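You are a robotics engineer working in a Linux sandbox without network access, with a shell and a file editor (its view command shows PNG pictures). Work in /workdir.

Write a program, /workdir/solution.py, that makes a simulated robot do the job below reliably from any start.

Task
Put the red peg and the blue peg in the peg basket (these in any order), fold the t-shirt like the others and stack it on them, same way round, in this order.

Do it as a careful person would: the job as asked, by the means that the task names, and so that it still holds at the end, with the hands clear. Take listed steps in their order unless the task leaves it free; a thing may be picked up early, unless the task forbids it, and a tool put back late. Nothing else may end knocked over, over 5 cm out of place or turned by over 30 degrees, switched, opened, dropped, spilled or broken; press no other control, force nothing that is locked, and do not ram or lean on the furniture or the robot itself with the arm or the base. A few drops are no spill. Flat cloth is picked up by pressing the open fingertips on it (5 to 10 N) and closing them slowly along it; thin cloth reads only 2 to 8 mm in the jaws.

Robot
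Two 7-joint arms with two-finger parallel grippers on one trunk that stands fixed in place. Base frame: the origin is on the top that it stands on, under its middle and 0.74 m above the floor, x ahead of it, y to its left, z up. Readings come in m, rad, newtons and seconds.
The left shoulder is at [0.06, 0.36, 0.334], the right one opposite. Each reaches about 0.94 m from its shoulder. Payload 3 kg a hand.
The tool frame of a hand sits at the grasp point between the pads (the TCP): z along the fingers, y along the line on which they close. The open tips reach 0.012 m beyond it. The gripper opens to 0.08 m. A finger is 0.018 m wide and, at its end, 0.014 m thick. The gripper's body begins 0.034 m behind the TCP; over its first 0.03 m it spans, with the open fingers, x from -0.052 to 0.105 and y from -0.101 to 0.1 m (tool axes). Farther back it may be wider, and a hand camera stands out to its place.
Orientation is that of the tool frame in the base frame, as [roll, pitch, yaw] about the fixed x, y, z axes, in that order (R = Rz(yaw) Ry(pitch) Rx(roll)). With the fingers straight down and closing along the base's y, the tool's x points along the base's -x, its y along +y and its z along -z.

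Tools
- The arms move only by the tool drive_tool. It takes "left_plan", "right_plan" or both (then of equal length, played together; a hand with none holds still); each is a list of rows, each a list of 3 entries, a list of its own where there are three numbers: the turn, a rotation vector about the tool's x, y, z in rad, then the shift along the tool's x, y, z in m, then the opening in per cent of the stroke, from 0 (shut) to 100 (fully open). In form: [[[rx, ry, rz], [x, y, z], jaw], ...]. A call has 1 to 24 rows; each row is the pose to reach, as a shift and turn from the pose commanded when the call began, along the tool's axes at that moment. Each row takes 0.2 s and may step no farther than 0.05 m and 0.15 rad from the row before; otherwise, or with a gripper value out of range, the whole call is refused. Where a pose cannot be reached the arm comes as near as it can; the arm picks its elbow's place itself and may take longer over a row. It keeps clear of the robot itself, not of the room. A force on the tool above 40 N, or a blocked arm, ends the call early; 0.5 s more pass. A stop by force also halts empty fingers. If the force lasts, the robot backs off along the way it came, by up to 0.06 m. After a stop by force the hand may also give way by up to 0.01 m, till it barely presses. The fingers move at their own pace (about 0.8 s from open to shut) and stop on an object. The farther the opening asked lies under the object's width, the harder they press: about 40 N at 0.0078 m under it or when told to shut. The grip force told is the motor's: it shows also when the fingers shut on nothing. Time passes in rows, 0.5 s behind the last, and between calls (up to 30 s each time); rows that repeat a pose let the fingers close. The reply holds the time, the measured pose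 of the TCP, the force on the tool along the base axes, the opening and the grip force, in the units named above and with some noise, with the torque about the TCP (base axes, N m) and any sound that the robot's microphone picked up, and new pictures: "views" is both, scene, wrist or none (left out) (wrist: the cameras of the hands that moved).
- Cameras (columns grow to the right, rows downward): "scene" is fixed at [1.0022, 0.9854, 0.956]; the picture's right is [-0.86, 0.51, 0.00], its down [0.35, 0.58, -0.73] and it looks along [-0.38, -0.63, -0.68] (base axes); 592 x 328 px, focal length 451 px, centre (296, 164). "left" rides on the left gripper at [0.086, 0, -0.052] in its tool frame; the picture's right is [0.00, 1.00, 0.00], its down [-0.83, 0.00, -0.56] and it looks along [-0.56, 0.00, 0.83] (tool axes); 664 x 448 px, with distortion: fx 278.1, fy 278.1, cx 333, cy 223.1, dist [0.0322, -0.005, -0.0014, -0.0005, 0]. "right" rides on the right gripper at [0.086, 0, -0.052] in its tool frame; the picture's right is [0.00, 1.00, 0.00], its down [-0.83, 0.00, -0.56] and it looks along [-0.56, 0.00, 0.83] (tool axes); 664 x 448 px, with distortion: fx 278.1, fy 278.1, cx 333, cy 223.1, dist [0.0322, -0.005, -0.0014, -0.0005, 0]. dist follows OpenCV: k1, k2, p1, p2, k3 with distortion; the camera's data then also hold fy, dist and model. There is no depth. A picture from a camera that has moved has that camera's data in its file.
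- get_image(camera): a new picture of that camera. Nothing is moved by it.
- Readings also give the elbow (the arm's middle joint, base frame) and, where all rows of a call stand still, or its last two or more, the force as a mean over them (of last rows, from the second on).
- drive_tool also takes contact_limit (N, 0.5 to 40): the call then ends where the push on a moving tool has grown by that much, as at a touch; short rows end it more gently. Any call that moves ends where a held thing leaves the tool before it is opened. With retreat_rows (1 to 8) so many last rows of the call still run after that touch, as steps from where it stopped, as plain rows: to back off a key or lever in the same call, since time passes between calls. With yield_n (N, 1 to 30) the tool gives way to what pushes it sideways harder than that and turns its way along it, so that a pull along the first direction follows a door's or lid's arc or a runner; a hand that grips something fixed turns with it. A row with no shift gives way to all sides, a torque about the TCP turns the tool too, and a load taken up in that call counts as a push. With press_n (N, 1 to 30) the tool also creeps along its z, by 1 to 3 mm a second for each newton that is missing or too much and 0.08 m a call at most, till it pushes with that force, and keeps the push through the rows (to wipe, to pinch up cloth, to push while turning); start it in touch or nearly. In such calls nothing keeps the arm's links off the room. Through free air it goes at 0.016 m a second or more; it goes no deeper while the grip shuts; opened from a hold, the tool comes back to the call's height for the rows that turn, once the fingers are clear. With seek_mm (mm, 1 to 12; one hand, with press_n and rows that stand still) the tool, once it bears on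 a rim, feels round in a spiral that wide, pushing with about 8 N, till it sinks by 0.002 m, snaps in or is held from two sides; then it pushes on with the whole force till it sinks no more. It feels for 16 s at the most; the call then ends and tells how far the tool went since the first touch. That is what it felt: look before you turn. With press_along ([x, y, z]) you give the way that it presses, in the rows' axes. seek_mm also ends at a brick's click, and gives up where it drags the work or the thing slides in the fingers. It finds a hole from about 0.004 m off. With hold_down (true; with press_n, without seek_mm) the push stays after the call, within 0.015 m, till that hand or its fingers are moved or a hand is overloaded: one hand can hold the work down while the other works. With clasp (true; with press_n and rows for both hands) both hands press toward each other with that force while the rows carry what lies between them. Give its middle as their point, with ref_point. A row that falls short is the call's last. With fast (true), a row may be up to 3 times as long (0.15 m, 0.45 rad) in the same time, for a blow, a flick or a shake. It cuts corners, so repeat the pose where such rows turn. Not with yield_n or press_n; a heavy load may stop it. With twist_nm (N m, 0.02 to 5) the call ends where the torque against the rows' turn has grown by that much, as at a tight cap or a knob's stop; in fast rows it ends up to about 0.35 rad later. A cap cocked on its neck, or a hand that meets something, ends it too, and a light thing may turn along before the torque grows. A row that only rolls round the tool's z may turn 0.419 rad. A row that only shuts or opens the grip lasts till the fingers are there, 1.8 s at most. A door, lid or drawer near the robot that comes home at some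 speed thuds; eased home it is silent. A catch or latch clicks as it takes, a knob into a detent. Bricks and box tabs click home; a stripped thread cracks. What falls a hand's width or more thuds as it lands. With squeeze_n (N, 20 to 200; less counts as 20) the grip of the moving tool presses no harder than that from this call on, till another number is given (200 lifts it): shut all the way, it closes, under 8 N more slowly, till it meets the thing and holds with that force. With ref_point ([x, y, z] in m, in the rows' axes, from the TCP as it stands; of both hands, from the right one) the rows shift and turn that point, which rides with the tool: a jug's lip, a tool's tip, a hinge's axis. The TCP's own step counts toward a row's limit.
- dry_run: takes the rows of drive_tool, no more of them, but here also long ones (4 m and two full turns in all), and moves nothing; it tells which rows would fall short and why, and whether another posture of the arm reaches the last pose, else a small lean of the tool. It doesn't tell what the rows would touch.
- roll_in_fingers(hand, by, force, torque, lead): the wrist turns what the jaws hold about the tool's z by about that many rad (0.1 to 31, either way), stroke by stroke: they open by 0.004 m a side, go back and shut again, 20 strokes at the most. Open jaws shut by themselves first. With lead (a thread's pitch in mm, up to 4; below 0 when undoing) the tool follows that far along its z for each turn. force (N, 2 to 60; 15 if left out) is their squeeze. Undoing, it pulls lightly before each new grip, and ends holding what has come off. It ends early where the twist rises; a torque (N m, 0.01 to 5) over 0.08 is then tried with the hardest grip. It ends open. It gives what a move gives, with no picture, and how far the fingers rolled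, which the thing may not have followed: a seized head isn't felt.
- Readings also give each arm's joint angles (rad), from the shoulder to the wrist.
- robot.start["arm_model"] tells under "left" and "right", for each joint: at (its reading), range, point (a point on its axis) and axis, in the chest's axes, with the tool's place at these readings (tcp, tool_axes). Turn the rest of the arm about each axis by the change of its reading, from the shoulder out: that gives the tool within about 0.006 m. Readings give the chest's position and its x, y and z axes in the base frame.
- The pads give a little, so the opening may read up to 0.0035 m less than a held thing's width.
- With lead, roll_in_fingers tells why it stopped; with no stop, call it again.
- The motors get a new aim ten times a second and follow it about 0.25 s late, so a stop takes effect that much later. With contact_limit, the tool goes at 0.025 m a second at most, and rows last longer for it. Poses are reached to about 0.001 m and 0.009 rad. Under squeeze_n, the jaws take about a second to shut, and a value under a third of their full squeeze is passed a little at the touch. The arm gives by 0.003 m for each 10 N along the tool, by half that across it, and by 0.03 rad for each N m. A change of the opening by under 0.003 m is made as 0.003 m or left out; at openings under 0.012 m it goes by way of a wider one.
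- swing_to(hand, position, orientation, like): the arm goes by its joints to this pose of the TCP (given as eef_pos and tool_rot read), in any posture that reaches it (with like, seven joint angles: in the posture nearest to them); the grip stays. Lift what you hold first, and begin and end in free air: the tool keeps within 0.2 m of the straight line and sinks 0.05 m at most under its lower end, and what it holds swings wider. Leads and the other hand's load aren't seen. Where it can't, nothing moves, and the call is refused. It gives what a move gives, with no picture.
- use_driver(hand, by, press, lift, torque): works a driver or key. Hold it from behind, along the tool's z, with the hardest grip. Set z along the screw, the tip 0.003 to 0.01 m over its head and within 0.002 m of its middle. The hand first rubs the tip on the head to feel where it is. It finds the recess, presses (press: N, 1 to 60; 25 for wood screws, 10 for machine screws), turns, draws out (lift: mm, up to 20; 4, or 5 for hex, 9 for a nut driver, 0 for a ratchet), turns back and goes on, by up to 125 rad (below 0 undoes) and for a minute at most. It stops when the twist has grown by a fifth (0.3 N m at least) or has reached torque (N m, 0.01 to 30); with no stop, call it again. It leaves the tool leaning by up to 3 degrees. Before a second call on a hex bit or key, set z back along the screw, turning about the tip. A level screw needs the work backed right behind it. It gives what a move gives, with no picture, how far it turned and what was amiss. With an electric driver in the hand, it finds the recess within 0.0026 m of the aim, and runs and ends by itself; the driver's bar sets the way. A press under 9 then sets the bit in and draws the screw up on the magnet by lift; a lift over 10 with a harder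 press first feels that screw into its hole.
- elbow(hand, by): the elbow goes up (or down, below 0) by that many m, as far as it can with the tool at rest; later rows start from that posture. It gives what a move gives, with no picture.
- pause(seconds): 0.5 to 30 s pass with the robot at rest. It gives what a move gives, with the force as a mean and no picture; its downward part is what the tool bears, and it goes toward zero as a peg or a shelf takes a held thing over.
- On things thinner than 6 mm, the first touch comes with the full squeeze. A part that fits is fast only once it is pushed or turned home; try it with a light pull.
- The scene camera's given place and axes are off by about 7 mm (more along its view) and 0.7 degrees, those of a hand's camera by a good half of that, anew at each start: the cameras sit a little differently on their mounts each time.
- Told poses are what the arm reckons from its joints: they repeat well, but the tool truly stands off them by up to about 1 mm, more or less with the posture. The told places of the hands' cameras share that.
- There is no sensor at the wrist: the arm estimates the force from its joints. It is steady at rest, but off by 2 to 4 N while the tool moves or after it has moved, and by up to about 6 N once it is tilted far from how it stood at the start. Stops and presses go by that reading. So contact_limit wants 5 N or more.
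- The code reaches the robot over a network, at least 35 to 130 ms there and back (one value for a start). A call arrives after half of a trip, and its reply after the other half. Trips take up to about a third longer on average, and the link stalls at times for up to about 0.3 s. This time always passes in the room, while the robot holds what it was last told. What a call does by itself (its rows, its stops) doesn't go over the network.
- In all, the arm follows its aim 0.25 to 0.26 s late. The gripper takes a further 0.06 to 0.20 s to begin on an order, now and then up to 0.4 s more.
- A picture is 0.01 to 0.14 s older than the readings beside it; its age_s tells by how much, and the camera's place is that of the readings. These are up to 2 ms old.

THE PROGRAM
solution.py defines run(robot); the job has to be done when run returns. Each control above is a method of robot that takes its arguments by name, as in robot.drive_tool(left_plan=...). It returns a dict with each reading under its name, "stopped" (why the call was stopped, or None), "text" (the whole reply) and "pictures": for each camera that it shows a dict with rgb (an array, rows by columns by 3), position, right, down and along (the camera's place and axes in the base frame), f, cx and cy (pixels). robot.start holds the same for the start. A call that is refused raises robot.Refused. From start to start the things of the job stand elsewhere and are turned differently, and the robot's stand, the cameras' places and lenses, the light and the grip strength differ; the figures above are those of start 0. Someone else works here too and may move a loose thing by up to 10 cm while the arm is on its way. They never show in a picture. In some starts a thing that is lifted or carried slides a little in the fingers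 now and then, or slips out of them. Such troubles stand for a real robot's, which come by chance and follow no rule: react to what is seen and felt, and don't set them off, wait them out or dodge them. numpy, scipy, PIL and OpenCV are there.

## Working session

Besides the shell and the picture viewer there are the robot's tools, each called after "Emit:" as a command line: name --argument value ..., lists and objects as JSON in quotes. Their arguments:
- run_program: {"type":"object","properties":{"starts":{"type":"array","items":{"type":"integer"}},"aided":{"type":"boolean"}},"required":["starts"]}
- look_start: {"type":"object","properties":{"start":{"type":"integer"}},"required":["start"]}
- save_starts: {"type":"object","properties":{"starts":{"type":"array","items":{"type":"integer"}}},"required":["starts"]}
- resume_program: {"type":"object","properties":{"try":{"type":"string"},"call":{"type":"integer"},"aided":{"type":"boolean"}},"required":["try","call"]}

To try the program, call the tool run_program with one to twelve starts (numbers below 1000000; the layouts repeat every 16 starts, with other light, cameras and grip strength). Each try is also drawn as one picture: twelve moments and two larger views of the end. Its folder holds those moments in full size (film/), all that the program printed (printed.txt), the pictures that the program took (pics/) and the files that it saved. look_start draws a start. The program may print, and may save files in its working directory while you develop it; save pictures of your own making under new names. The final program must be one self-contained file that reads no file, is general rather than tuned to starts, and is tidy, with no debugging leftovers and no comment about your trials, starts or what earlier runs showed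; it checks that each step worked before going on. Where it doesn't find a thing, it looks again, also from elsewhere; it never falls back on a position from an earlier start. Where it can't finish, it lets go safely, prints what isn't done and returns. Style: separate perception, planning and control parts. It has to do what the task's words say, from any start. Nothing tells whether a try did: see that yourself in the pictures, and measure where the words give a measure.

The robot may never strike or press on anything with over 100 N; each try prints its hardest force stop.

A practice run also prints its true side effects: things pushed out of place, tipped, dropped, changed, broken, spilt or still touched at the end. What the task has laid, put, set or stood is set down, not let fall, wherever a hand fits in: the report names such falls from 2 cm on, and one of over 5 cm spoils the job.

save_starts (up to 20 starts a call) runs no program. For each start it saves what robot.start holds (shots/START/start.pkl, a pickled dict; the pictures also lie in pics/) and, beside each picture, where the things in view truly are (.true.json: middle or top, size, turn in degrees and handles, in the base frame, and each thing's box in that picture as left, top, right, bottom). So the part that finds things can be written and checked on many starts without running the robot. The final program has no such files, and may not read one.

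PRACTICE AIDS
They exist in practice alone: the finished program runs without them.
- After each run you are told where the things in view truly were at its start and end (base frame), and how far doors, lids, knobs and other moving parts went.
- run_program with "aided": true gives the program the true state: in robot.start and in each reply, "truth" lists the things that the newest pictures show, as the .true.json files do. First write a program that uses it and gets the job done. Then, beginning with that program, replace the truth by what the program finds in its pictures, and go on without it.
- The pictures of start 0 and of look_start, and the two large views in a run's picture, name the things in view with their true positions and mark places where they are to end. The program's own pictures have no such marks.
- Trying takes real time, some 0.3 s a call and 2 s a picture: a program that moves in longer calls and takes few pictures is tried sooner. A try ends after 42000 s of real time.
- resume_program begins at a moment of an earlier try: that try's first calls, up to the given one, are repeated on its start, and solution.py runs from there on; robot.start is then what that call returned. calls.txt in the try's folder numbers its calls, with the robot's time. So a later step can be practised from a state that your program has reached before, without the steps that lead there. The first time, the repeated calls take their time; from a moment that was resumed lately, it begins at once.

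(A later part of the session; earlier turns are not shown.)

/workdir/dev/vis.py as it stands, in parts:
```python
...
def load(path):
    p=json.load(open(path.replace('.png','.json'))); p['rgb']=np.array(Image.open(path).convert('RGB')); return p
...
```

```bash
cd /workdir && cat src/e_job.py
```

```text
# ======================================================================================
# The job
# ======================================================================================

PEG_COLOURS = ("red", "blue")


def survey_room(arms):
    """Find the pile and the basket, and learn from them how the camera sits on its mount."""
    arms.go_home()
    pictures = [arms.picture()]
    pile_picture = look_for_pile(arms)[0]
    pictures += [arms.look_from(view) for view in TURNED_VIEWS + TRAY_VIEWS[:1]]
    baskets = [(picture, find_basket(picture)) for picture in pictures]
    sightings = [[(picture, at(place, BASKET_RIM)) for picture, place in baskets if place is not None]]
    for colour in PEG_COLOURS:
        pegs = [(picture, find_peg(picture, colour)) for picture in pictures]
        sightings.append([(picture, at(peg.place, PEG_MIDDLE)) for picture, peg in pegs if peg])
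    arms.mount = fit_mount(sightings)
    log('mount', arms.mount.round(4).tolist(), [len(s) for s in sightings])  #DEV
    return Room(find_pile(remounted(pile_picture, arms.mount)) or look_for_pile(arms)[1], look_for_basket(arms)[1])


def look_for(arms, name, find, views):
    """The first picture from these views that shows a thing, and what was found in it."""
    for view in views:
        picture = arms.look_from(view.but(jaw=0.0) if arms.holds("left") else view)
        found = find(picture)
        if found is not None:
            return picture, found
    raise Setback(f"the {name} is nowhere to be seen")


def look_for_pile(arms):
    return look_for(arms, "pile", find_pile, PILE_VIEWS)


def look_for_basket(arms):
    return look_for(arms, "basket", find_basket, TRAY_VIEWS)


def let_go(arms, room):
    """Lower whatever the hands hold onto the free part of the table, and open them."""
    holding = [hand for hand in HANDS if arms.holds(hand)]
    for hand in reversed(HANDS):
        with contextlib.suppress(Setback):
            pose = arms.pose(hand)
            if holding[:1] == [hand] and pose.point[2] > 0.06:
                place = np.clip(pose.place, vec(room.middle - 0.04, -0.3), vec(room.middle + 0.08, -0.18))
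                yaw = easy_yaw(hand, place)
                arms.move({hand: [pose.above(0.14), reaching(hand, at(place, max(pose.point[2], 0.14)), yaw),
                                  reaching(hand, at(place, 0.09), yaw)]})
                arms.touch_down(hand, reaching(hand, at(place, 0.025), yaw))
        with contextlib.suppress(Setback):
            if arms.jaw[hand] < 0.03:
                arms.grip([hand], 0.04)
            if hand == "right" and "left" in holding:
                arms.move({hand: [arms.pose(hand).above(0.2), RIGHT_REST]})


def recover(arms, room, setback):
    print("setback:", str(setback)[:120])
    log('setback', setback)  #DEV
    let_go(arms, room)


def look_at_shirt(arms, room):
    """The shirt's outline, seen with the hands out of the way; notes on the way what has been moved."""
    arms.go_home()
    picture = arms.picture()
    basket, pile = find_basket(picture), find_pile(picture)
    if basket is not None:
        room.basket = basket
    if pile is not None and norm(pile.origin - room.pile.origin) > 0.03:
        room.pile = pile
    shirt = find_shirt(picture, room.pile, room.basket)
    return shirt or look_for(arms, "shirt", lambda seen: find_shirt(seen, room.pile, room.basket), SHIRT_VIEWS)[1]


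class PegWork:
    """Puts the pegs in the basket with the left hand."""

    GRIP_HEIGHT, CARRY_HEIGHT, TILT = 0.027, 0.083, 0.1

    def __init__(self, arms, room):
        self.arms, self.room = arms, room

    def do(self):
        """Returns the colours of the pegs that are not in the basket in the end."""
        missing = list(PEG_COLOURS)
        for _ in range(9):
            try:
                picture, self.room.basket = look_for_basket(self.arms)
                missing = [colour for colour in PEG_COLOURS if not peg_lies_in(picture, colour, self.room.basket)]
                if not missing:
                    break
                others = [find_peg(picture, colour) for colour in PEG_COLOURS if colour not in missing]
                self.pick(missing[0], picture)
                self.set_in_basket([peg for peg in others if peg])
            except Setback as setback:
                recover(self.arms, self.room, setback)
        return missing

    def pose_at(self, peg, z, jaw):
        yaw = min((unwrapped("left", peg.place, peg.axis + turn) for turn in (0, np.pi)),
                  key=lambda y: abs(y - easy_yaw("left", peg.place)))
        return Pose(at(peg.place, z), yaw, -self.TILT * direction(yaw), jaw)

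    def pick(self, colour, picture):
        arms = self.arms
        peg = find_peg(picture, colour)
        for _ in range(3):
            peg = peg or look_for(arms, colour + " peg", lambda seen: find_peg(seen, colour), TRAY_VIEWS)[1]
            hover = self.pose_at(peg, 0.1, 0.045)
            arms.move({"left": [hover]})
            peg = find_peg(arms.picture(), colour)
            if peg and norm(peg.place - hover.place) < 0.012:
                break
        else:
            raise Setback(f"the {colour} peg does not lie still")
        arms.move({"left": [self.pose_at(peg, 0.045, 0.04)]}, step=0.025)
        arms.touch_down("left", self.pose_at(peg, 0.012, 0.04))
        grip = self.pose_at(peg, min(arms.pose("left").point[2] + 0.005, self.GRIP_HEIGHT), 0.04)
        arms.play({"left": [grip, grip, grip.but(jaw=0.0)]})
        if not 0.006 < arms.opening("left") < 0.028:
            raise Setback(f"the {colour} peg is not in the jaws")
        arms.carry({"left": [arms.pose("left").at_height(self.CARRY_HEIGHT)]}, step=0.025)

    def set_in_basket(self, others):
        arms, room = self.arms, self.room
        axis = others[0].axis if others else arms.pose("left").yaw
        side = perp(direction(axis))
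        if others and (others[0].place - room.basket) @ side > 0:
            side = -side
        for _ in range(3):
            above = self.pose_at(Peg(room.basket + 0.012 * side, axis), self.CARRY_HEIGHT, 0.0)
            arms.carry({"left": [above]}, step=0.035)
            seen = find_basket(arms.picture(), least_score=0.25)
            if seen is not None and norm(seen - room.basket) < 0.007:
                break
            aim, room.basket = room.basket, look_for_basket(arms)[1]
            if norm(room.basket - aim) < 0.005:
                arms.carry({"left": [above]})
                break
        else:
            raise Setback("the basket does not stand still")
        low = above.at_height(0.044 if others else 0.037)
        if not arms.touch_down("left", low) and arms.pose("left").point[2] > 0.056:
            arms.move({"left": [above]})
            raise Setback("the peg met something on its way into the basket")
        arms.grip(["left"], arms.opening("left") + 0.01)
        arms.move({"left": [arms.pose("left").at_height(0.12)]}, step=0.025)


class Spreading:
    """Gets the shirt to lie flat on its face, with the hem along the table's front edge.

    Hung from any point and drawn out, a shirt ends in a hem corner or a sleeve. Hung from that, it
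    ends in the corner diagonally opposite. Held by this diagonal its lowest flap is the other
    sleeve, held by both sleeves it shows a clean hem, and held by the hem it falls open.
    """

    def __init__(self, arms, room):
        self.arms, self.room = arms, room
        self.last_lay, self.held = None, None
        self.lines = self.hem_lays = self.misses = 0

    def do(self):
        """Returns the flat shirt's outline and the frame of its hem."""
        for _ in range(24):
            try:
                shirt = look_at_shirt(self.arms, self.room)
                log('look', self.last_lay, self.lines, self.hem_lays, self.misses)  #DEV
                hem = find_hem(shirt)
                if hem and self.lies_ready(shirt, hem):
                    return shirt, hem
                self.lay_anew(shirt, hem)
                self.misses = 0
            except Setback as setback:
                self.misses += 1
                recover(self.arms, self.room, setback)
        raise Setback("the shirt could not be spread out")

    def lies_ready(self, shirt, hem):
        placed = norm(hem.origin - vec(self.room.middle, HEM_LINE)) < 0.035 and abs(hem.angle - np.pi / 2) < 0.12
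        log('placed', placed, hem, 'uneven', round(unevenness(shirt, hem), 3))  #DEV
        return placed and not faces_up(shirt, hem) and unevenness(shirt, hem) < 0.008 + 0.004 * self.hem_lays

    def lay_anew(self, shirt, hem):
        """Make the most advanced of the lays that the shirt's state and the arms' reach allow."""
        room, bite = self.room, 0.018 + 0.008 * min(self.misses, 2)
        if self.misses < 2:
            grips = hem and self.hem_lays < 5 and room.hem_grips(shirt, hem)
            if grips:
                return self.turn_over(grips) if faces_up(shirt, hem) else self.lay_by_hem(grips)
            grips = self.last_lay == "diagonal" and room.tip_grips(shirt, flap_corners(shirt, self.held), bite)
            if grips:
                return self.lay_by_tips(grips, "sleeves")
            if self.last_lay not in (None, "heap") and self.hem_lays < 5:
                for tips in shirt.tip_pairs():
                    grips = norm(np.subtract(*tips)) > 0.48 - 0.012 * self.lines and room.tip_grips(shirt, tips, bite)
                    if grips:
                        return self.lay_by_tips(grips, "diagonal")
        ends = [tip for pair in shirt.tip_pairs() for tip in sorted(pair, key=sum, reverse=self.misses % 4 > 1)]
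        grip = next(filter(None, (room.tip_grip("left", shirt, tip, bite) for tip in ends)), None)
        if grip is None or self.misses % 5 == 4 or (self.last_lay is None and shirt.length() < 0.32):
            return self.lay_heap(shirt)
        self.take({"left": grip})
        self.draw_out(LONG_LAY, "line")
        self.lines, self.hem_lays = self.lines + 1, 0

    def take(self, grips):
        self.arms.pinch(grips)
        self.last_lay = None

    def lay_heap(self, shirt):
        arms = self.arms
        grip = self.room.pinch_pose("left", shirt.thickest_place(), vec(1, 0), 0.06)
        if grip is None:
            raise Setback("the shirt is out of reach")
        arms.move({"left": [grip.at_height(0.2), grip.at_height(0.075)]})
        arms.grip(["left"], 0.0)
        if arms.opening("left") < 0.002:
            arms.grip(["left"], grip.jaw)
            arms.touch_down("left", grip)
            arms.grip(["left"], 0.0)
        arms.check_hold(["left"])
        self.draw_out(SHORT_LAY, "heap")

    def draw_out(self, points, name):
        """Let the shirt hang from the left hand and lay it in a line, its lowest corner at the end."""
        arms = self.arms
        arms.carry({"left": [arms.pose("left").at_height(0.25)] + [reaching("left", point, -1.2) for point in points]})
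        arms.grip(["left"], 0.06)
        self.last_lay = name

    def lay_by_tips(self, grips, name):
        """Hang the shirt between both hands and lay it down toward the robot."""
        self.take(grips)
        (u0, v0), angle, span = line_of(grips)
        u = max(self.room.middle, 0.23 + span / 2)
        paths = carry_line(grips, [(u0, v0, 0.25, angle), (u, -0.3, 0.44, 0), (u, -0.37, 0.42, 0), (u, -0.37, 0.35, 0),
                                   (u, -0.06, 0.07, 0), (u, -0.03, 0.03, 0)])
        self.arms.carry(paths)
        self.arms.grip(HANDS, 0.05)
        self.last_lay, self.held = name, [path[-1].place for path in paths.values()]

    def hang_by_hem(self, grips, stations):
        self.take(grips)
        self.hem_lays += 1
        (u0, v0), angle, _ = line_of(grips)
        u = self.room.middle
        v = -0.12 - 0.06 * abs(angle)
        paths = carry_line(grips, [((u + u0) / 2, (v + v0) / 2, 0.3, angle), (u, v, 0.49, 0.6 * angle), *stations])
        self.arms.carry(paths)
        self.arms.grip(HANDS, 0.03)
        self.last_lay = "hem"
        return {hand: path[-1].place for hand, path in paths.items()}

    def lay_by_hem(self, grips):
        """Hang the shirt by its hem and lay it down toward the front edge."""
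        u = self.room.middle
        self.hang_by_hem(grips, [(u, -0.02, 0.5, 0), (u, 0.0, 0.46, 0), (u, -0.35, 0.09, 0), (u, HEM_LINE + 0.022, 0.025, 0)])

    def turn_over(self, grips):
        """Set the hem down crosswise, take it with the hands changed over, and lay the shirt anew."""
        arms, cross = self.arms, -np.pi / 4
        corners = self.hang_by_hem(grips, [(0.52, -0.16, 0.32, cross / 2), (0.53, -0.18, 0.14, cross),
                                           (0.45, -0.27, 0.022, cross)])
        arms.move({hand: [arms.pose(hand).above(0.15), Pose(point, easy_yaw(hand, point))]
                   for hand, point in (("left", vec(0.52, -0.14, 0.2)), ("right", vec(0.32, -0.4, 0.2)))})
        swapped = {hand: self.room.corner_grip(hand, corners[other], vec(1, 1), -(cross + np.pi))
                   for hand, other in zip(HANDS, reversed(HANDS))}
        self.lay_by_hem(swapped)


class Folding:
    """Folds the flat shirt: both sides in, then the hem up to the collar."""

    def __init__(self, arms, room):
        self.arms, self.room = arms, room

    def do(self, shirt, hem):
        """Returns the outline of the folded bundle."""
        for side in (1, -1):
            shirt = self.fold_side(shirt, hem, side)
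        return self.fold_in_half(shirt, hem)

    def lay_over(self, grips, travels, rise, height):
        count = int(max(map(norm, travels.values())) / 0.035) + 3
        self.arms.carry({hand: fold_arc(grip, travels[hand], rise, height, count) for hand, grip in grips.items()})
        self.arms.grip(grips, 0.016)

    def fold_side(self, shirt, hem, side):
        """Fold in the far (+1) or the near (-1) side; what springs back or slips is folded again."""
        for _ in range(4):
            edges = side * side_edges(shirt, hem)[:, (side + 1) // 2]
            log('edges', side_edges(shirt, hem).round(3).tolist())  #DEV
            hands = [hand for hand, edge in (("right", edges[0]), ("left", edges[2])) if edge > 0.135]
            if not hands:
                break
            try:
                grips, travels = side_fold(self.room, shirt, hem, side, hands)
                self.arms.pinch(grips)
                self.lay_over(grips, travels, 0.6, 0.023)
            except Setback as setback:
                recover(self.arms, self.room, setback)
            shirt = look_at_shirt(self.arms, self.room)
        edges = side * side_edges(shirt, hem)[:, (side + 1) // 2]
        if edges.max() > 0.135 or edges.min() < 0.07:
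            raise Setback("a side is not folded where it should be")
        return shirt

    def fold_in_half(self, strip, hem):
        """Draw the strip a little toward the front edge and lay its hem over toward the collar."""
        arms = self.arms
        grips, travels = half_fold(self.room, strip, hem)
        arms.pinch(grips)
        drawn = {hand: reaching(hand, at(grip.place - 0.07 * hem.along, 0.02), grip.yaw) for hand, grip in grips.items()}
        arms.carry({hand: [pose] for hand, pose in drawn.items()}, step=0.025)
        self.lay_over({hand: pose.but(lean=np.zeros(2)) for hand, pose in drawn.items()}, travels, 0.72, 0.034)
        bundle = look_at_shirt(arms, self.room)
        _, length, width = bundle.box(hem.along)
        log('bundle', bundle.box(hem.along), round(bundle.area / length / width, 3))  #DEV
        if abs(length - FOLDED_LENGTH) > 0.04 or abs(width - FOLDED_WIDTH) > 0.04:
            raise Setback("the bundle is not of the others' size")
        return bundle


class Stacking:
    """Turns the folded shirt face up and lays it on the pile.

    Two hands carry it by its fold. They cannot turn it by half a turn in one go, so they set it
    down askew and change places.
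    """

    ASKEW, SPLAY = -0.95, 0.25

    def __init__(self, arms, room):
        self.arms, self.room = arms, room

    def do(self, bundle):
        arms, room = self.arms, self.room
        room.pile = look_for_pile(arms)[1]
        arms.go_home()
        self.set_askew(bundle)
        self.lay_on_pile(look_at_shirt(arms, room))
        errors = stacking_errors(arms.look_from(viewpoint(room.pile.origin + vec(0.02, 0), 0.42)), room.pile)
        log('stacked', errors)  #DEV
        arms.look_from(Pose(at(room.pile.origin + vec(0.2, -0.03), 0.16), -np.pi, 0.2 * direction(np.pi)))  #DEV

    def set_askew(self, bundle):
        arms = self.arms
        grips = pinch_pair(*fold_ends(bundle, bundle.box(vec(0, 1))[0]), 0.0)
        arms.pinch(grips)
        middle, angle, span = line_of(grips)
        along, relay = direction(self.ASKEW + np.pi / 2), vec(self.room.middle - 0.035, -0.27)
        if V['slide']:  #DEV
            stations = [(middle, angle, 0.04, 0), (relay + 0.01 * along, self.ASKEW, 0.04, 0), (relay, self.ASKEW, 0.025, 0)]  #DEV
        else:  #DEV
            stations = [(middle + vec(0.02, 0.08), angle, 0.17, 0), (relay + 0.21 * along, self.ASKEW / 2, 0.28, 0.2),
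                        (relay + 0.23 * along, self.ASKEW, 0.25, 0.3), (relay + 0.04 * along, self.ASKEW, 0.06, 0.1),
                        (relay, self.ASKEW, 0.025, 0)]
        pairs = [pair_at(place, turn, span, z, self.SPLAY * turn / self.ASKEW, lean * along) for place, turn, z, lean in stations]
        arms.carry(paths_through(pairs), step=0.03)
        arms.grip(HANDS, 0.016)
        arms.move(paths_through([pair_at(relay, self.ASKEW, span, 0.05, self.SPLAY, jaw=0.016),
                                 pair_at(relay, self.ASKEW / 2, span + 0.1, 0.15, jaw=0.016)]))

    def lay_on_pile(self, bundle):
        arms, pile = self.arms, self.room.pile
        frame = bundle.box(direction(self.ASKEW + np.pi / 2))[0]
        log('askew', bundle.box(frame.along))  #DEV
        grips = pinch_pair(*reversed(fold_ends(bundle, frame)), self.SPLAY)
        middle, angle, span = line_of(grips)
        arms.move(paths_through([pair_at(middle, 1.0, 0.3, 0.2, self.SPLAY, jaw=0.04),
                                 pair_at(middle, angle - 0.25, span + 0.06, 0.1, self.SPLAY, jaw=0.04)]))
        arms.pinch(grips, hover=0.06)
        level = pile.angle - np.pi / 2
        lean = -V['lam'] * pile.across + V['mu'] * pile.along
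        arms.carry(paths_through([pair_at(middle + 0.02 * frame.along, angle - 0.1, span, 0.08, self.SPLAY),
                                  pair_at(middle + 0.06 * frame.along, 1.7, span, 0.2, self.SPLAY),
                                  pair_at(vec(0.45, -0.22), 1.3, span, 0.32, self.SPLAY / 2),
                                  pair_at(vec(0.33, -0.22), 0.7, span, 0.34, lean=lean / 3)]), step=0.035)
        arms.robot.get_image(camera='scene')  #DEV
        arms.carry(paths_through([pair_at(pile.place(0.08, 0.12), level + 0.2, span, 0.34, lean=0.8 * lean)]
                                 + [pair_at(pile.place(a, 0), level, span, z, lean=lean)
                                    for a, z in ((0.115, 0.33), (0.115, 0.3), (0.02, 0.2), (-0.07, 0.11), (-0.112, 0.075))]),
                   step=0.03)
        arms.robot.get_image(camera='scene')  #DEV
        arms.grip(HANDS, 0.016)
        arms.move(paths_through([pair_at(pile.place(-0.135, 0.012), level, span, 0.11, lean=lean, jaw=0.016),
                                 pair_at(pile.place(-0.16, 0.06), level, span, 0.2, lean=lean, jaw=0.016)]), step=0.03)
        arms.go_home()


def fold_and_stack(arms, room):
    for _ in range(1):
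        try:
            shirt, hem = Spreading(arms, room).do()
            log('flat')  #DEV
            Stacking(arms, room).do(Folding(arms, room).do(shirt, hem))
            return True
        except Setback as setback:
            recover(arms, room, setback)
    return False


def run(robot):
    arms = Arms(robot)
    try:
        room = survey_room(arms)
    except Setback as setback:
        print("Nothing is done:", setback)
        return
    log(room)  #DEV
    missing = PegWork(arms, room).do()
    stacked = fold_and_stack(arms, room)
    with contextlib.suppress(Setback):
        arms.go_home()
    for colour in missing:
        print(f"Not done: the {colour} peg is not in the basket.")
    if not stacked:
        print("Not done: the t-shirt does not lie neatly folded on the pile.")
```

```bash
cd /workdir && cat src/b_perception.py
```

```text
# ======================================================================================
# Perception
# ======================================================================================

class TopView:
    """A camera picture resampled onto a level plane at a given height."""

    def __init__(self, picture, height, box=(-0.2, 1.06, -0.56, 0.22), cell=0.002):
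        self.picture, self.height, self.cell = picture, height, cell
        self.corner = vec(box[0], box[2])
        self.places = np.dstack(np.meshgrid(np.arange(box[0], box[1], cell), np.arange(box[2], box[3], cell)))
        self.eye = BASE_TO_TABLE @ picture["position"]
        rgb, self.seen = self._resample(self.places)
        self.red, self.green, self.blue = np.log(cv2.GaussianBlur(rgb, (0, 0), 0.8) + 4).transpose(2, 0, 1)
        wood_yellow, wood_red = self._wood_colour()
        self.yellowness = self.green - self.blue - wood_yellow
        self.redness = self.red - self.green - wood_red

    def _resample(self, places):
        pic = self.picture
        rays = np.dstack([places, np.full(places.shape[:2], self.height)]) - self.eye
        x, y, z = (rays @ (BASE_TO_TABLE @ pic[axis]) for axis in ("right", "down", "along"))
        x, y = x / np.maximum(z, 1e-3), y / np.maximum(z, 1e-3)
        k1, k2, p1, p2, k3 = pic["dist"] if pic.get("dist") is not None else np.zeros(5)
        r2 = np.minimum(x * x + y * y, 4.0)
        gain = 1 + r2 * (k1 + r2 * (k2 + r2 * k3))
        col = pic["cx"] + pic["f"] * (x * gain + 2 * p1 * x * y + p2 * (r2 + 2 * x * x))
        row = pic["cy"] + pic.get("fy", pic["f"]) * (y * gain + p1 * (r2 + 2 * y * y) + 2 * p2 * x * y)
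        rows, cols = pic["rgb"].shape[:2]
        seen = (z > 0.01) & (col > 1) & (col < cols - 2) & (row > 1) & (row < rows - 2)
        col, row = (np.where(seen, c, -9).astype(np.float32) for c in (col, row))
        return cv2.remap(pic["rgb"].astype(np.float32), col, row, cv2.INTER_LINEAR), seen

    def _wood_colour(self):
        """Colour ratios of the bare table in this picture, which carry the camera's colour cast."""
        table = np.dstack(np.meshgrid(np.arange(0.05, 1.0, 0.01), np.arange(FRONT_EDGE + 0.02, 0.12, 0.01)))
        rgb, seen = self._resample(table)
        red, green, blue = np.log(rgb[seen] + 4).T
        warm = (green - blue > 0.15) & (red - green > 0.08)
        if warm.sum() < 20:
            return 0.4, 0.25
        wood = warm & (green - blue < np.percentile((green - blue)[warm], 15) + 0.2)
        return np.median((green - blue)[wood]), np.median((red - green)[wood])

    def cells(self, places):
        return np.round((np.asarray(places) - self.corner) / self.cell).astype(np.int32)

    def sample(self, mask, places):
        col, row = np.moveaxis(self.cells(places), -1, 0)
        inside = (col >= 0) & (col < mask.shape[1]) & (row >= 0) & (row < mask.shape[0])
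        return mask[np.where(inside, row, 0), np.where(inside, col, 0)] & inside

    def silhouette(self, footprint, top):
        """The cells that an upright body with this footprint covers in the picture."""
        layers = [self.eye[:2] + (footprint - self.eye[:2]) * (self.eye[2] - self.height) / (self.eye[2] - z)
                  for z in (0.0, top)]
        mask = np.zeros(self.seen.shape, np.uint8)
        return cv2.fillConvexPoly(mask, cv2.convexHull(self.cells(np.vstack(layers))), 1) > 0

    def blobs(self, mask, least_area):
        labels, count = ndimage.label(mask)
        areas = np.bincount(labels.ravel(), minlength=count + 1)[1:] * self.cell ** 2
        return [labels == i + 1 for i in np.argsort(-areas) if areas[i] >= least_area]

    def disc(self, radius):
        return cv2.getStructuringElement(cv2.MORPH_ELLIPSE, (2 * int(round(radius / self.cell)) + 1,) * 2)

    def opened(self, mask, radius):
        return cv2.morphologyEx(mask.astype(np.uint8), cv2.MORPH_OPEN, self.disc(radius)) > 0

    def closed(self, mask, radius):
        return cv2.morphologyEx(mask.astype(np.uint8), cv2.MORPH_CLOSE, self.disc(radius)) > 0

    def cloth(self):
        return self.opened(self.seen & (self.yellowness > 0.46) & (self.redness < 0.3), 0.004)


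@dataclass
class Peg:
    place: np.ndarray
    axis: float


def peg_patches(picture, colour, least_area):
    view = TopView(picture, PEG_MIDDLE, box=(0.3, 1.06, -0.52, 0.2), cell=0.0012)
    if colour == "red":
        mask = (view.redness > 0.42) & (view.yellowness < 0.25)
    else:
        mask = (view.redness < -0.4) & (view.yellowness < -0.55)
    return [view.places[blob] for blob in view.blobs(view.closed(mask & view.seen, 0.005), least_area)]


def peg_lies_in(picture, colour, basket):
    patches = peg_patches(picture, colour, 1e-4)
    return bool(patches) and norm(patches[0].mean(0) - basket) < BASKET_RADIUS - 0.015


def find_peg(picture, colour):
    for places in peg_patches(picture, colour, 2.5e-4):
        axis = np.linalg.eigh(np.cov(places.T))[1][:, 1]
        frame = Frame(places.mean(0), heading(axis))
        a, b = frame.local(places)
        if 0.045 < np.ptp(a) < 0.1 and np.ptp(b) < 0.045:
            return Peg(frame.place((a.min() + a.max()) / 2, 0.0), frame.angle)
    return None


def find_basket(picture, least_score=0.5):
    """The centre of the basket's rim: the place round which edges form a circle of its size."""
    view = TopView(picture, BASKET_RIM, box=(0.5, 1.06, -0.5, 0.14), cell=0.0015)
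    edges = 0
    for channel in (view.green, view.yellowness):
        smooth = cv2.GaussianBlur(channel.astype(np.float32), (0, 0), 1.0)
        slope = np.gradient(smooth, axis=1) + 1j * np.gradient(smooth, axis=0)
        edges = edges + slope ** 2
    edges = edges / (np.abs(edges) + 0.012 ** 2) * ndimage.binary_erosion(view.seen, iterations=5)
    steps = np.arange(-45, 46) * view.cell
    offsets = steps[None, :] + 1j * steps[:, None]
    ring = np.exp(-0.5 * ((np.abs(offsets) - (BASKET_RADIUS - 0.004)) / 0.003) ** 2)
    score = signal.fftconvolve(edges, ring * np.exp(-2j * np.angle(offsets)) / ring.sum(), mode="same").real
    best = np.unravel_index(np.argmax(score), score.shape)
    if score[best] < least_score:
        return None
    weights = np.maximum(score - 0.8 * score[best], 0) * (np.linalg.norm(view.places - view.places[best], axis=2) < 0.01)
    return np.tensordot(weights, view.places, 2) / weights.sum()


def camera_axes(picture):
    return np.column_stack([picture[axis] for axis in ("right", "down", "along")])


def remounted(picture, mount):
    """The picture with its camera shifted by mount[:3] and turned by mount[3:], in the camera's axes."""
    axes = camera_axes(picture)
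    right, down, along = (axes @ Rotation.from_rotvec(mount[3:]).as_matrix()).T
    return dict(picture, position=picture["position"] + axes @ mount[:3], right=right, down=down, along=along)


def fit_mount(sightings):
    """How a camera sits on its mount, from lists of (picture, point seen), one list for each landmark."""
    def moved(picture, point, mount):
        true = remounted(picture, mount)
        ray = camera_axes(true) @ camera_axes(picture).T @ (BASE_TO_TABLE.T @ point - picture["position"])
        return (true["position"] + ray * (point[2] - true["position"][2]) / ray[2])[:2]

    def errors(scaled):
        mount = scaled * spread
        places = [np.array([moved(*sighting, mount) for sighting in landmark]) for landmark in sightings if landmark]
        scatter = np.concatenate([(group - np.median(group, axis=0)).ravel() for group in places] + [[]]) / 0.001
        return np.concatenate([scaled, np.sign(scatter) * np.sqrt(9 * np.log1p(scatter ** 2 / 9))])

    spread = np.repeat([0.003, 0.006], 3)
    return optimize.least_squares(errors, np.zeros(6)).x * spread


class Outline:
    """A piece of cloth as it lies, seen from above."""

    def __init__(self, view, piece):
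        self.view = view
        self.mask = ndimage.binary_fill_holes(piece)
        cloth = piece & view.cloth()
        self.places = view.places[self.mask]
        self.area = len(self.places) * view.cell ** 2
        self.centre = self.places.mean(0)
        contour = max(cv2.findContours(self.mask.astype(np.uint8), cv2.RETR_EXTERNAL, cv2.CHAIN_APPROX_NONE)[0], key=len)
        self.border = ndimage.gaussian_filter1d(view.corner + contour[:, 0] * view.cell, 1.5, axis=0, mode="wrap")
        dark = self.mask & (view.yellowness < 0.25) & (view.green < np.median(view.green[cloth]) - 0.45)
        prints = view.blobs(view.opened(dark, 0.006), 0.0012)
        self.print_place = view.places[prints[0]].mean(0) if prints else None

    def covers(self, places):
        return self.view.sample(self.mask, places)

    def near(self, place, radius):
        return self.places[np.linalg.norm(self.places - place, axis=1) < radius]

    def thickest_place(self):
        depth = ndimage.distance_transform_edt(self.mask)
        return self.view.places[np.unravel_index(np.argmax(depth), depth.shape)]

    def farthest(self, way):
        return self.border[np.argmax(self.border @ way)]

    def tip_pairs(self):
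        """Pairs of the outline's outermost corners, those that lie farthest apart first."""
        hull = cv2.convexHull(self.border.astype(np.float32))
        tips = cv2.approxPolyDP(hull, 0.008, True)[:, 0].astype(float)
        return sorted(itertools.combinations(tips, 2), key=lambda pair: -norm(pair[0] - pair[1]))

    def length(self):
        return norm(np.subtract(*self.tip_pairs()[0]))

    def inward(self, place, radius=0.035):
        """The way into the cloth from a point on its border."""
        return unit(self.near(place, radius).mean(0) - place)

    def sides(self, frame, a_from, a_to):
        """Where the cloth ends on the left and on the right (b), typically, within a band of a."""
        a, b = frame.local(self.places)
        rows = [b[np.abs(a - level) < 0.002] for level in np.arange(a_from, a_to, 0.005)]
        rows = [(row.min(), row.max()) for row in rows if len(row)]
        return np.median(rows, axis=0) if rows else np.zeros(2)

    def extent(self, frame, b_from, b_to):
        """Where the cloth begins and ends (a), typically, within a band of b."""
        return self.sides(Frame(frame.origin, frame.angle + np.pi / 2), -b_to, -b_from)

    def box(self, collar_way):
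        """The smallest rectangle round the cloth, its a axis toward collar_way: frame, length, width."""
        centre, _, degrees = cv2.minAreaRect(self.border.astype(np.float32))
        angle = max(np.radians(degrees + 90 * np.arange(4)), key=lambda x: direction(x) @ collar_way)
        frame = Frame(vec(*centre), wrap(angle))
        a, b = frame.local(self.border)
        return frame, np.ptp(a), np.ptp(b)


def find_pile(picture):
    """The frame of the folded shirts: their middle, with a toward the collars."""
    view = TopView(picture, PILE_TOP - 0.004, box=(-0.25, 0.45, -0.54, 0.04))
    for blob in view.blobs(view.closed(view.cloth(), 0.006), 0.025):
        pile = Outline(view, blob)
        if pile.print_place is not None:
            frame, length, width = pile.box(pile.centre - pile.print_place)
            if abs(length - FOLDED_LENGTH) < 0.035 and abs(width - FOLDED_WIDTH) < 0.035:
                return frame
    return None


def find_shirt(picture, pile, basket, height=0.004):
    """The loose shirt: the yellow cloth that is neither the pile nor the basket."""
    view = TopView(picture, height)
    rim = basket + (BASKET_RADIUS + 0.01) * direction(np.linspace(0, 2 * np.pi, 24)).T
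    others = view.silhouette(rim, BASKET_RIM)
    others |= view.silhouette(pile.corners(FOLDED_LENGTH + 0.025, FOLDED_WIDTH + 0.025), PILE_TOP)
    cloth = view.opened(view.cloth() & ~others, 0.004)
    pieces = view.blobs(view.closed(cloth, 0.012), 0.008)
    return Outline(view, pieces[0]) if pieces else None


def find_hem(shirt):
    """The frame of the hem, if the outline has a straight edge of its length with square corners."""
    a, b = np.meshgrid(np.arange(-0.042, 0.15, 0.006), np.arange(-0.219, 0.22, 0.006))
    model = (a > 0) & (np.abs(b) < HEM_WIDTH / 2)
    soft = cv2.GaussianBlur(shirt.mask.astype(np.float32), (0, 0), 2)

    def misfit(guess):
        col, row = np.moveaxis((Frame(guess[:2], guess[2]).place(a, b) - shirt.view.corner) / shirt.view.cell, -1, 0)
        seen = cv2.remap(soft, col.astype(np.float32), row.astype(np.float32), cv2.INTER_LINEAR)
        return np.abs(seen - model).sum() / model.sum()

    corners = cv2.approxPolyDP(shirt.border.astype(np.float32), 0.012, True)[:, 0].astype(float)
    guesses = [vec(*(p + q) / 2, heading(perp(q - p))) for p in corners for q in corners if 0.25 < norm(q - p) < 0.4]
    fits = [optimize.minimize(misfit, guess, method="Nelder-Mead",
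                              options=dict(initial_simplex=guess + np.vstack([np.zeros(3), np.diag([0.01, 0.01, 0.06])]),
                                           xatol=5e-4, fatol=1e-3))
            for guess in sorted(guesses, key=misfit)[:3]]
    best = min(fits, key=lambda fit: fit.fun, default=None)
    log('misfit', best and round(best.fun, 3), 'area', round(shirt.area, 3), 'length', round(shirt.length(), 3), shirt.print_place)  #DEV
    if best is None or shirt.area < 0.085 or best.fun > 0.125:
        return None
    return Frame(best.x[:2], wrap(best.x[2]))


def faces_up(shirt, hem):
    """Whether the chest print shows where the hem says it would."""
    if shirt.print_place is None:
        return False
    a, b = hem.local(shirt.print_place)
    return 0.2 < a < 0.3 and abs(b) < 0.06


def unevenness(shirt, hem):
    """By how much the body of the shirt falls short, at worst, of lying fully open."""
    widths = [np.ptp(shirt.sides(hem, a, a + 0.05)) for a in (0.02, 0.1, 0.18)]
    bands = ((-0.13, -0.09, 0.432), (-0.07, -0.04, 0.455), (0.04, 0.07, 0.455), (0.09, 0.13, 0.432))
    sleeves = np.abs(shirt.sides(hem, 0.31, 0.36))
    return max(HEM_WIDTH - 0.005 - min(widths), (0.205 - sleeves.min()) / 2,
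               *(top - shirt.extent(hem, b0, b1)[1] for b0, b1, top in bands))


def flap_corners(shirt, held):
    """The corner that hung lowest between two held points, and the held end that is farther from it."""
    ends = [shirt.farthest(way) for way in (unit(held[0] - held[1]), unit(held[1] - held[0]))]
    tip = shirt.farthest(vec(0, -1))
    return tip, max(ends, key=lambda end: norm(end - tip))


def side_edges(shirt, hem):
    """The cloth's near and far edge (b) at the hem, at the waist and at the sleeves."""
    return np.array([shirt.sides(hem, *band) for band in ((0.02, 0.08), (0.17, 0.25), (0.31, 0.38))])


def stacking_errors(picture, pile):
    """By how much the top shirt is off the pile's middle (a, b), and by how much cloth sticks out."""
    view = TopView(picture, PILE_TOP + 0.012, box=(-0.25, 0.45, -0.54, 0.04))
    blobs = view.blobs(view.closed(view.cloth(), 0.006), 0.025)
    stack = Outline(view, blobs[0]) if blobs else None
    if stack is None or stack.print_place is None:
        return None
    a, b = pile.local(stack.border)
    overhang = max(np.abs(a).max() - FOLDED_LENGTH / 2, np.abs(b).max() - FOLDED_WIDTH / 2)
    return vec(*pile.local(stack.print_place)) - vec(FOLDED_LENGTH / 2 - PRINT_FROM_COLLAR, 0), overhang
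```

```bash
cd /workdir && cat dev/r3.py dev/r4.py dev/log.py dev/lg.sh dev/stk.py dev/lib.py; ls; ls runs 2>/dev/null | tail -30
```

```text
ROOMS = {43: ([-0.0015, 0.002, -0.0067, -0.0103, -0.0044, 0.0068], (0.12008, -0.26916), 1.17776, (0.7644, -0.1609)),
         35: ([-0.0028, 0.004, 0.0026, -0.0022, 0.0022, -0.0006], (0.03835, -0.25855), 1.10432, (0.7507, -0.1873)),
         44: ([-0.0016, -0.0023, -0.004, 0.0001, 0.0053, 0.0005], (0.08352, -0.26228), 1.46014, (0.815, -0.1823)),
         36: ([0.0024, 0.0001, -0.0027, -0.0045, 0.0057, -0.0096], (0.06095, -0.272), 1.57089, (0.7917, -0.2163))}
V = dict(slide=True, lam=0.45, mu=0.4)
def resumed(robot):
    arms = Arms(robot); pic = robot.start['pictures']['left']; pile = find_pile(pic); basket = find_basket(pic)
    key = min(ROOMS, key=lambda k: (norm(basket - ROOMS[k][3]) if basket is not None else 0) + (norm(pile.origin - ROOMS[k][1]) if pile else 0))
    m, o, a, b = ROOMS[key]; arms.mount = np.array(m); log('resumed', key)
    return key, arms, Room(Frame(vec(*o), a), vec(*b))
def run(robot):
    key, arms, room = resumed(robot)
    V.update({43: dict(slide=True), 44: dict(slide=False), 35: dict(slide=True, lam=0.65)}[key])
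    try: Stacking(arms, room).do(look_at_shirt(arms, room))
    except Setback as s:
        arms.robot.get_image(camera='scene'); recover(arms, room, s); look_at_shirt(arms, room)
def gaps(arms):
    out = []
    for h in HANDS:
        p = arms.pose(h); pts = [SHOULDER[h][:2], (BASE_TO_TABLE @ arms.readings[h + '_elbow'])[:2], (p.point - 0.21 * p.axes()[:, 2])[:2]]
        arm = min(norm(a + (b - a) * t) for a, b in zip(pts, pts[1:]) for t in np.linspace(0, 1, 20))
        out.append((round(arm, 2), round(np.linalg.norm((p.point + HAND_BODY @ p.axes().T)[:, :2], axis=1).min(), 3)))
    return out
def run(robot):
    arms = Arms(robot); arms.go_home()
    relay = vec(0.42, -0.275); along = direction(ASKEW + np.pi / 2); angle = ASKEW + np.pi + 0.06; span = 0.16
    for u, v, deg in ((0.036, -0.26, 63), (0.06, -0.24, 105), (0.036, -0.245, 85), (0.12, -0.27, 67), (0.11, -0.24, 103), (0.1, -0.24, 80), (0.04, -0.28, 68), (0.06, -0.27, 90), (0.04, -0.27, 105)):
        pile = Frame(vec(u, v), np.radians(deg)); grips = pair_at(relay, angle, span, 0.022, SPLAY, 0.13 * along)
        worst = [9, 9, 9, 9]; notes = []
        try:
            arms.move(paths_through([pair_at(relay, 1.0, 0.3, 0.2, SPLAY), pair_at(relay, angle - 0.25, span + 0.06, 0.1, SPLAY), pair_at(relay, angle, span, 0.06, SPLAY), grips]))
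            for leg in way_to_pile(pile, grips, along):
                q = [arms.readings[h + '_joint angles'][2] for h in HANDS]; arms.raise_elbows(); q2 = [arms.readings[h + '_joint angles'][2] for h in HANDS]
                notes.append('/'.join(f'{a:.1f}' + (f'>{b:.1f}' if a != b else '') for a, b in zip(q, q2)))
                arms.move(paths_through(leg), step=0.032)
                if 'short' in arms.readings['text']: notes.append('SHORT')
                worst = np.minimum(worst, np.ravel(gaps(arms)))
            notes.append('end ' + str([np.round(arms.readings[h + '_joint angles'], 1)[:4].tolist() for h in HANDS]))
            arms.move({h: [arms.pose(h).shifted(0.05 * pile.across - 0.05 * pile.along, 0.12)] for h in HANDS})
        except Setback as s: notes.append('FAIL ' + str(s)[:70])
        print(u, v, deg, [[round(float(x), 2) for x in (-w[h].lean @ pile.across, w[h].lean @ pile.along)] for w in way_to_pile(pile, grips, along)[3][1:] for h in HANDS], 'mast', np.array(worst).tolist(), ' '.join(notes).replace(', ', ','))
        arms.go_home()


# ---- dev logging
_call = Arms.call
_count = [0]
def _logged(self, control, **arguments):
    reply = _call(self, control, **arguments); _count[0] += 1
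    with open('log.txt', 'a') as f:
        f.write(f"{_count[0]} {control} t={self.readings['time_s']:.1f} " + ' '.join(
            f"{h[0]}:{np.round(self.pose(h).point, 3).tolist()} y{self.pose(h).yaw:.2f} o{self.opening(h) * 1e3:.1f} F{np.round(self.readings[h + '_ft_force']).astype(int).tolist()} q{np.round(self.readings[h + '_joint angles'], 1).tolist()}" for h in HANDS).replace(', ', ',')
            + (f" STOP {reply['stopped']}" if reply.get('stopped') else '')
            + ''.join(' | ' + l[:200] for l in reply['text'].split('\n') if 'short' in l or 'sound' in l.lower() or 'heard' in l) + '\n')
    return reply
Arms.call = _logged
def log(*a):
    with open('log.txt', 'a') as f: f.write(f'# {_count[0]} ' + ' '.join(str(x) for x in a) + '\n')
#!/bin/sh
# lg.sh RUN from to : compact log
f=$(ls -d /workdir/runs/$1*|head -1)/log.txt
awk -v a=${2:-0} -v b=${3:-99999} '{n=($1=="#")?$2:$1; if(n>=a&&n<=b)print}' $f | sed -e 's/drive_tool/D/; s/get_image.*/img/; s/ hand out of reach, approached as far as the arm can//; s/np.float64//g; s/array//g; s/; the commanded pose.*//' | cut -c1-${4:-300}
exec(open('/workdir/dev/lib.py').read())
# stk.py RUN... : last survey picture with a shirt, scene pictures, top views of the pile
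out=[]
for r in sys.argv[1:]:
  for d in sorted(glob.glob('/workdir/runs/%s*'%r)):
    d=os.path.basename(d); row=[]
    for f in sorted(glob.glob(f'/workdir/runs/{d}/pics/*.png'))[1:]:
        if 'scene' in f: row.append(cv2.resize(np.array(Image.open(f).convert('RGB'))[20:190,170:370],None,fx=1.6,fy=1.6)); continue
        if 'left' not in f: continue
        p=load(f); e=BASE_TO_TABLE@p['position']
        if abs(e[0]-0.46)<0.02: c=Canvas(p,box=(-0.1,0.72,-0.45,0.0),res=0.0026,z=0.03); c.text(d+os.path.basename(f)[:3]); row.append(c.im)
        elif e[0]<0.25 and e[2]>0.3 and row: c=Canvas(p,box=(e[0]-0.2,e[0]+0.16,e[1]-0.18,e[1]+0.19),res=0.0011,z=0.06); row.append(c.im)
        elif e[2]<0.3: row.append(cv2.resize(p['rgb'][:330,130:530],None,fx=0.8,fy=0.8))
    out+=row[-int(os.environ.get('N',8)):]
sheet(out,4,'/workdir/view/a.png')
import sys,glob,os,time; sys.path.insert(0,'/workdir/dev')
import vis; from vis import load,sheet,topuv,json
from PIL import Image
def log(*a): pass
exec(''.join(open(f).read() for f in sorted(glob.glob('/workdir/src/[abc]_*.py'))))
def lefts(run): return [x for x in sorted(glob.glob(f'/workdir/runs/{run}/pics/*left.png')) if not os.path.basename(x).startswith('000_')]
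def truth(s):
    T={}
    for f in glob.glob(f'/workdir/shots/{s%16}/pics/*.true.json'):
        for t in json.load(open(f))['things']:
            if 'centre' in t and (t['name'] not in T or t['centre'][2]>T[t['name']]['centre'][2]): T[t['name']]=dict(t,uv=(BASE_TO_TABLE@t['centre'])[:2])
    return T
class Canvas:
    def __init__(s,pic,box=(0.1,0.86,-0.52,0.18),res=0.002,z=0.004):
        s.box,s.res=box,res; s.im=topuv(pic,*box,res=res,z=z,grid=False)
    def px(s,p): p=np.asarray(p); return np.stack([(p[...,0]-s.box[0])/s.res,(s.box[3]-p[...,1])/s.res],-1).round().astype(np.int32)
    def line(s,pts,c=(0,255,255),closed=False): cv2.polylines(s.im,[s.px(np.array(pts))],closed,c,1)
    def dot(s,p,c=(255,0,0)): cv2.circle(s.im,tuple(int(x) for x in s.px(p)),3,c,-1)
    def text(s,t,row=0): cv2.putText(s.im,t,(3,14+14*row),0,0.45,(255,255,255),1)
__pycache__
dev
pics
runs
shots
solution.py
src
src_v012
start0
view
008_start27
008_start28
008_start29
009_start1
009_start2
009_start5
009_start8
010_start10
011_start10
012_start32
012_start33
012_start37
012_start41
013_start35
013_start36
013_start43
013_start44
014_start3
014_start4
014_start9
015_start43
016_start44
017_start43
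018_start44
019_start10
020_start43
021_start44
022_start10
023_start10
024_start10
```

```bash
cd /workdir && ls runs/022_start10 runs/024_start10 && head -c 1500 runs/022_start10/calls.txt; echo; cat runs/022_start10/printed.txt | cut -c1-420; python - <<'E'
import pickle
d=pickle.load(open('/workdir/shots/10/start.pkl','rb'))
print(d.keys()); print(d['arm_model'])
E
```

```text
runs/022_start10:
calls.txt
film
film.png
log.txt
printed.txt
solution.py

runs/024_start10:
calls.txt
film
film.png
log.txt
printed.txt
solution.py
1 4.0 s drive_tool
2 7.1 s drive_tool
3 10.5 s drive_tool
4 13.8 s drive_tool
5 15.2 s drive_tool
6 16.8 s drive_tool
7 19.4 s pause
8 23.1 s drive_tool
9 26.4 s drive_tool
10 30.1 s drive_tool
11 33.5 s drive_tool
12 37.9 s drive_tool
13 40.5 s drive_tool
14 43.9 s drive_tool
15 45.4 s drive_tool
16 46.2 s drive_tool
17 47.1 s drive_tool
18 47.9 s drive_tool
19 51.9 s drive_tool
20 55.9 s drive_tool
21 58.7 s swing_to
22 62.0 s drive_tool
23 65.7 s drive_tool
24 69.2 s drive_tool
25 72.8 s drive_tool
26 74.6 s drive_tool
27 78.6 s drive_tool
28 80.1 s drive_tool
29 84.1 s drive_tool
30 87.4 s drive_tool
31 91.0 s drive_tool
32 94.6 s drive_tool
33 98.0 s drive_tool
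34 101.8 s drive_tool
35 105.8 s drive_tool
36 109.3 s drive_tool
37 112.8 s drive_tool
38 115.5 s drive_tool
39 118.0 s drive_tool
40 121.6 s drive_tool
41 123.1 s drive_tool
42 126.3 s drive_tool
43 129.7 s drive_tool
44 133.3 s drive_tool
45 136.8 s drive_tool
46 139.8 s drive_tool
47 141.6 s drive_tool
48 145.2 s drive_tool
49 146.6 s drive_tool
50 150.2 s drive_tool
51 154.2 s drive_tool
52 158.5 s drive_tool
53 161.8 s drive_tool
54 165.0 s drive_tool
55 166.8 s drive_tool
56 170.3 s drive_tool
57 171.7 s drive_tool
58 175.3 s drive_tool
59 178.5 s drive_tool
60 181.9 s drive_tool
61 183.3 s elbow
62 186.4 s drive_tool
63 189.4 s drive_tool
64 191.3 s drive_tool
65 195.1 s drive_tool
66 196.5 s drive_tool
67 200.2 s drive_tool
68 203.7 s drive_tool
69 207.3 s drive_tool
70 210.8 s drive_tool
71 214.2 s drive
0.036 -0.26 63 mast [0.28, 0.218, 0.24, 0.076] -0.1/0.3 0.1/0.2 -0.0/0.1 0.1/0.3 FAIL a hand fell short of its goal
0.12 -0.27 67 mast [0.3, 0.265, 0.24, 0.094] -0.0/0.3 0.1/0.2 -0.0/0.2 0.1/0.3 end [[0.4,1.1,0.7,1.3],[0.4,-0.1,0.0,3.0]]
0.06 -0.24 105 mast [0.36, 0.378, 0.31, 0.401] -0.1/0.3 0.0/0.3 FAIL stopped in row 13 (left hand): the arm was blocked (upper arm on somet
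0.12 -0.28 103 mast [0.26, 0.141, 0.26, 0.105] -0.5/0.2 -0.0/0.1 -0.1/0.1 0.1/0.1 end [[0.2,0.8,0.6,1.8],[0.5,0.2,-0.1,2.7]]
0.1 -0.24 80 mast [0.28, 0.198, 0.22, 0.053] -0.1/0.1 0.0/-0.0 -0.1/0.0 0.0/0.1 end [[0.5,0.8,0.5,1.7],[0.4,-0.0,0.0,3.0]]
0.04 -0.28 88 mast [0.26, 0.134, 0.25, 0.084] -0.4/0.3 -0.0/0.2 -0.1/0.1 0.0/0.2 end [[0.7,0.8,0.2,1.5],[0.3,0.0,-0.1,2.9]]
0.08 -0.26 84 mast [0.28, 0.172, 0.23, 0.061] -0.6>-0.5/0.2 -0.1/0.1 -0.2/0.1 -0.1/0.2 end [[0.5,0.9,0.5,1.6],[0.4,-0.0,-0.1,2.9]]
0.12 -0.24 65 mast [0.31, 0.254, 0.22, 0.063] -0.4/0.2 -0.1/0.0 -0.2/0.1 -0.1/0.2 end [[0.3,1.1,0.9,1.5],[-0.4,-0.2,1.0,3.0]]
dict_keys(['stopped', 'text', 'time_s', 'left_eef_pos', 'left_tool_rot', 'left_ft_force', 'left_moment', 'left_opening', 'left_finger_force', 'left_joint angles', 'left_elbow', 'right_eef_pos', 'right_tool_rot', 'right_ft_force', 'right_moment', 'right_opening', 'right_finger_force', 'right_joint angles', 'right_elbow', 'chest position', 'chest axes', 'pictures', 'arm_model'])
{'left': {'at': [-0.196, -0.40858, -0.0178, 2.38569, -0.00803, 1.16379, -0.20909], 'range': [[-2.86234, 2.86234], [-1.72788, 1.72788], [-2.86234, 2.86234], [0.10472, 3.03687], [-2.86234, 2.86234], [-0.57596, 3.12414], [-3.64774, 2.07694]], 'point': [[0.06, 0.36, 0.0], [0.06, 0.36, 0.0], [-0.0632, 0.3355, 0.29], [0.0108, 0.3517, 0.3228], [0.3876, 0.4324, 0.2468], [0.3876, 0.4324, 0.2468], [0.4738, 0.4507, 0.1399]], 'axis': [[0.0, 0.0, -1.0], [-0.1947, 0.9809, 0.0], [0.3897, 0.0774, -0.9177], [-0.2107, 0.9775, -0.0071], [-0.8986, -0.1908, 0.3952], [-0.2076, 0.9782, 0.0004], [-0.0007, -0.0005, 1.0]], 'slides': [False, False, False, False, False, False, False], 'tcp': [0.4738, 0.4508, 0.0399], 'tool_axes': [[-1.0, 0.0, -0.0007], [0.0, 1.0, 0.0005], [0.0007, 0.0005, -1.0]]}, 'right': {'at':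 [0.01117, 0.34784, -0.01344, 1.83958, 0.00489, 0.95435, -0.00367], 'range': [[-2.86234, 2.86234], [-1.72788, 1.72788], [-2.86234, 2.86234], [0.10472, 3.03687], [-2.86234, 2.86234], [-0.57596, 3.12414], [-3.64774, 2.07694]], 'point': [[0.06, -0.36, 0.0], [0.06, -0.36, 0.0], [0.1677, -0.3588, 0.2971], [0.2453, -0.359, 0.269], [0.6063, -0.3603, 0.1143], [0.6063, -0.3603, 0.1143], [0.6943, -0.3607, 0.0073]], 'axis': [[0.0, 0.0, 1.0], [-0.0112, 0.9999, 0.0], [0.3408, 0.0038, 0.9401], [0.0015, 1.0, -0.0046], [0.8159, -0.0039, -0.5782], [0.0043, 1.0, -0.0006], [0.0, -0.0006, -1.0]], 'slides': [False, False, False, False, False, False, False], 'tcp': [0.6943, -0.3608, -0.0927], 'tool_axes': [[-1.0, 0.0007, 0.0], [0.0007, 1.0, -0.0006], [0.0, -0.0006, -1.0]]}}
```

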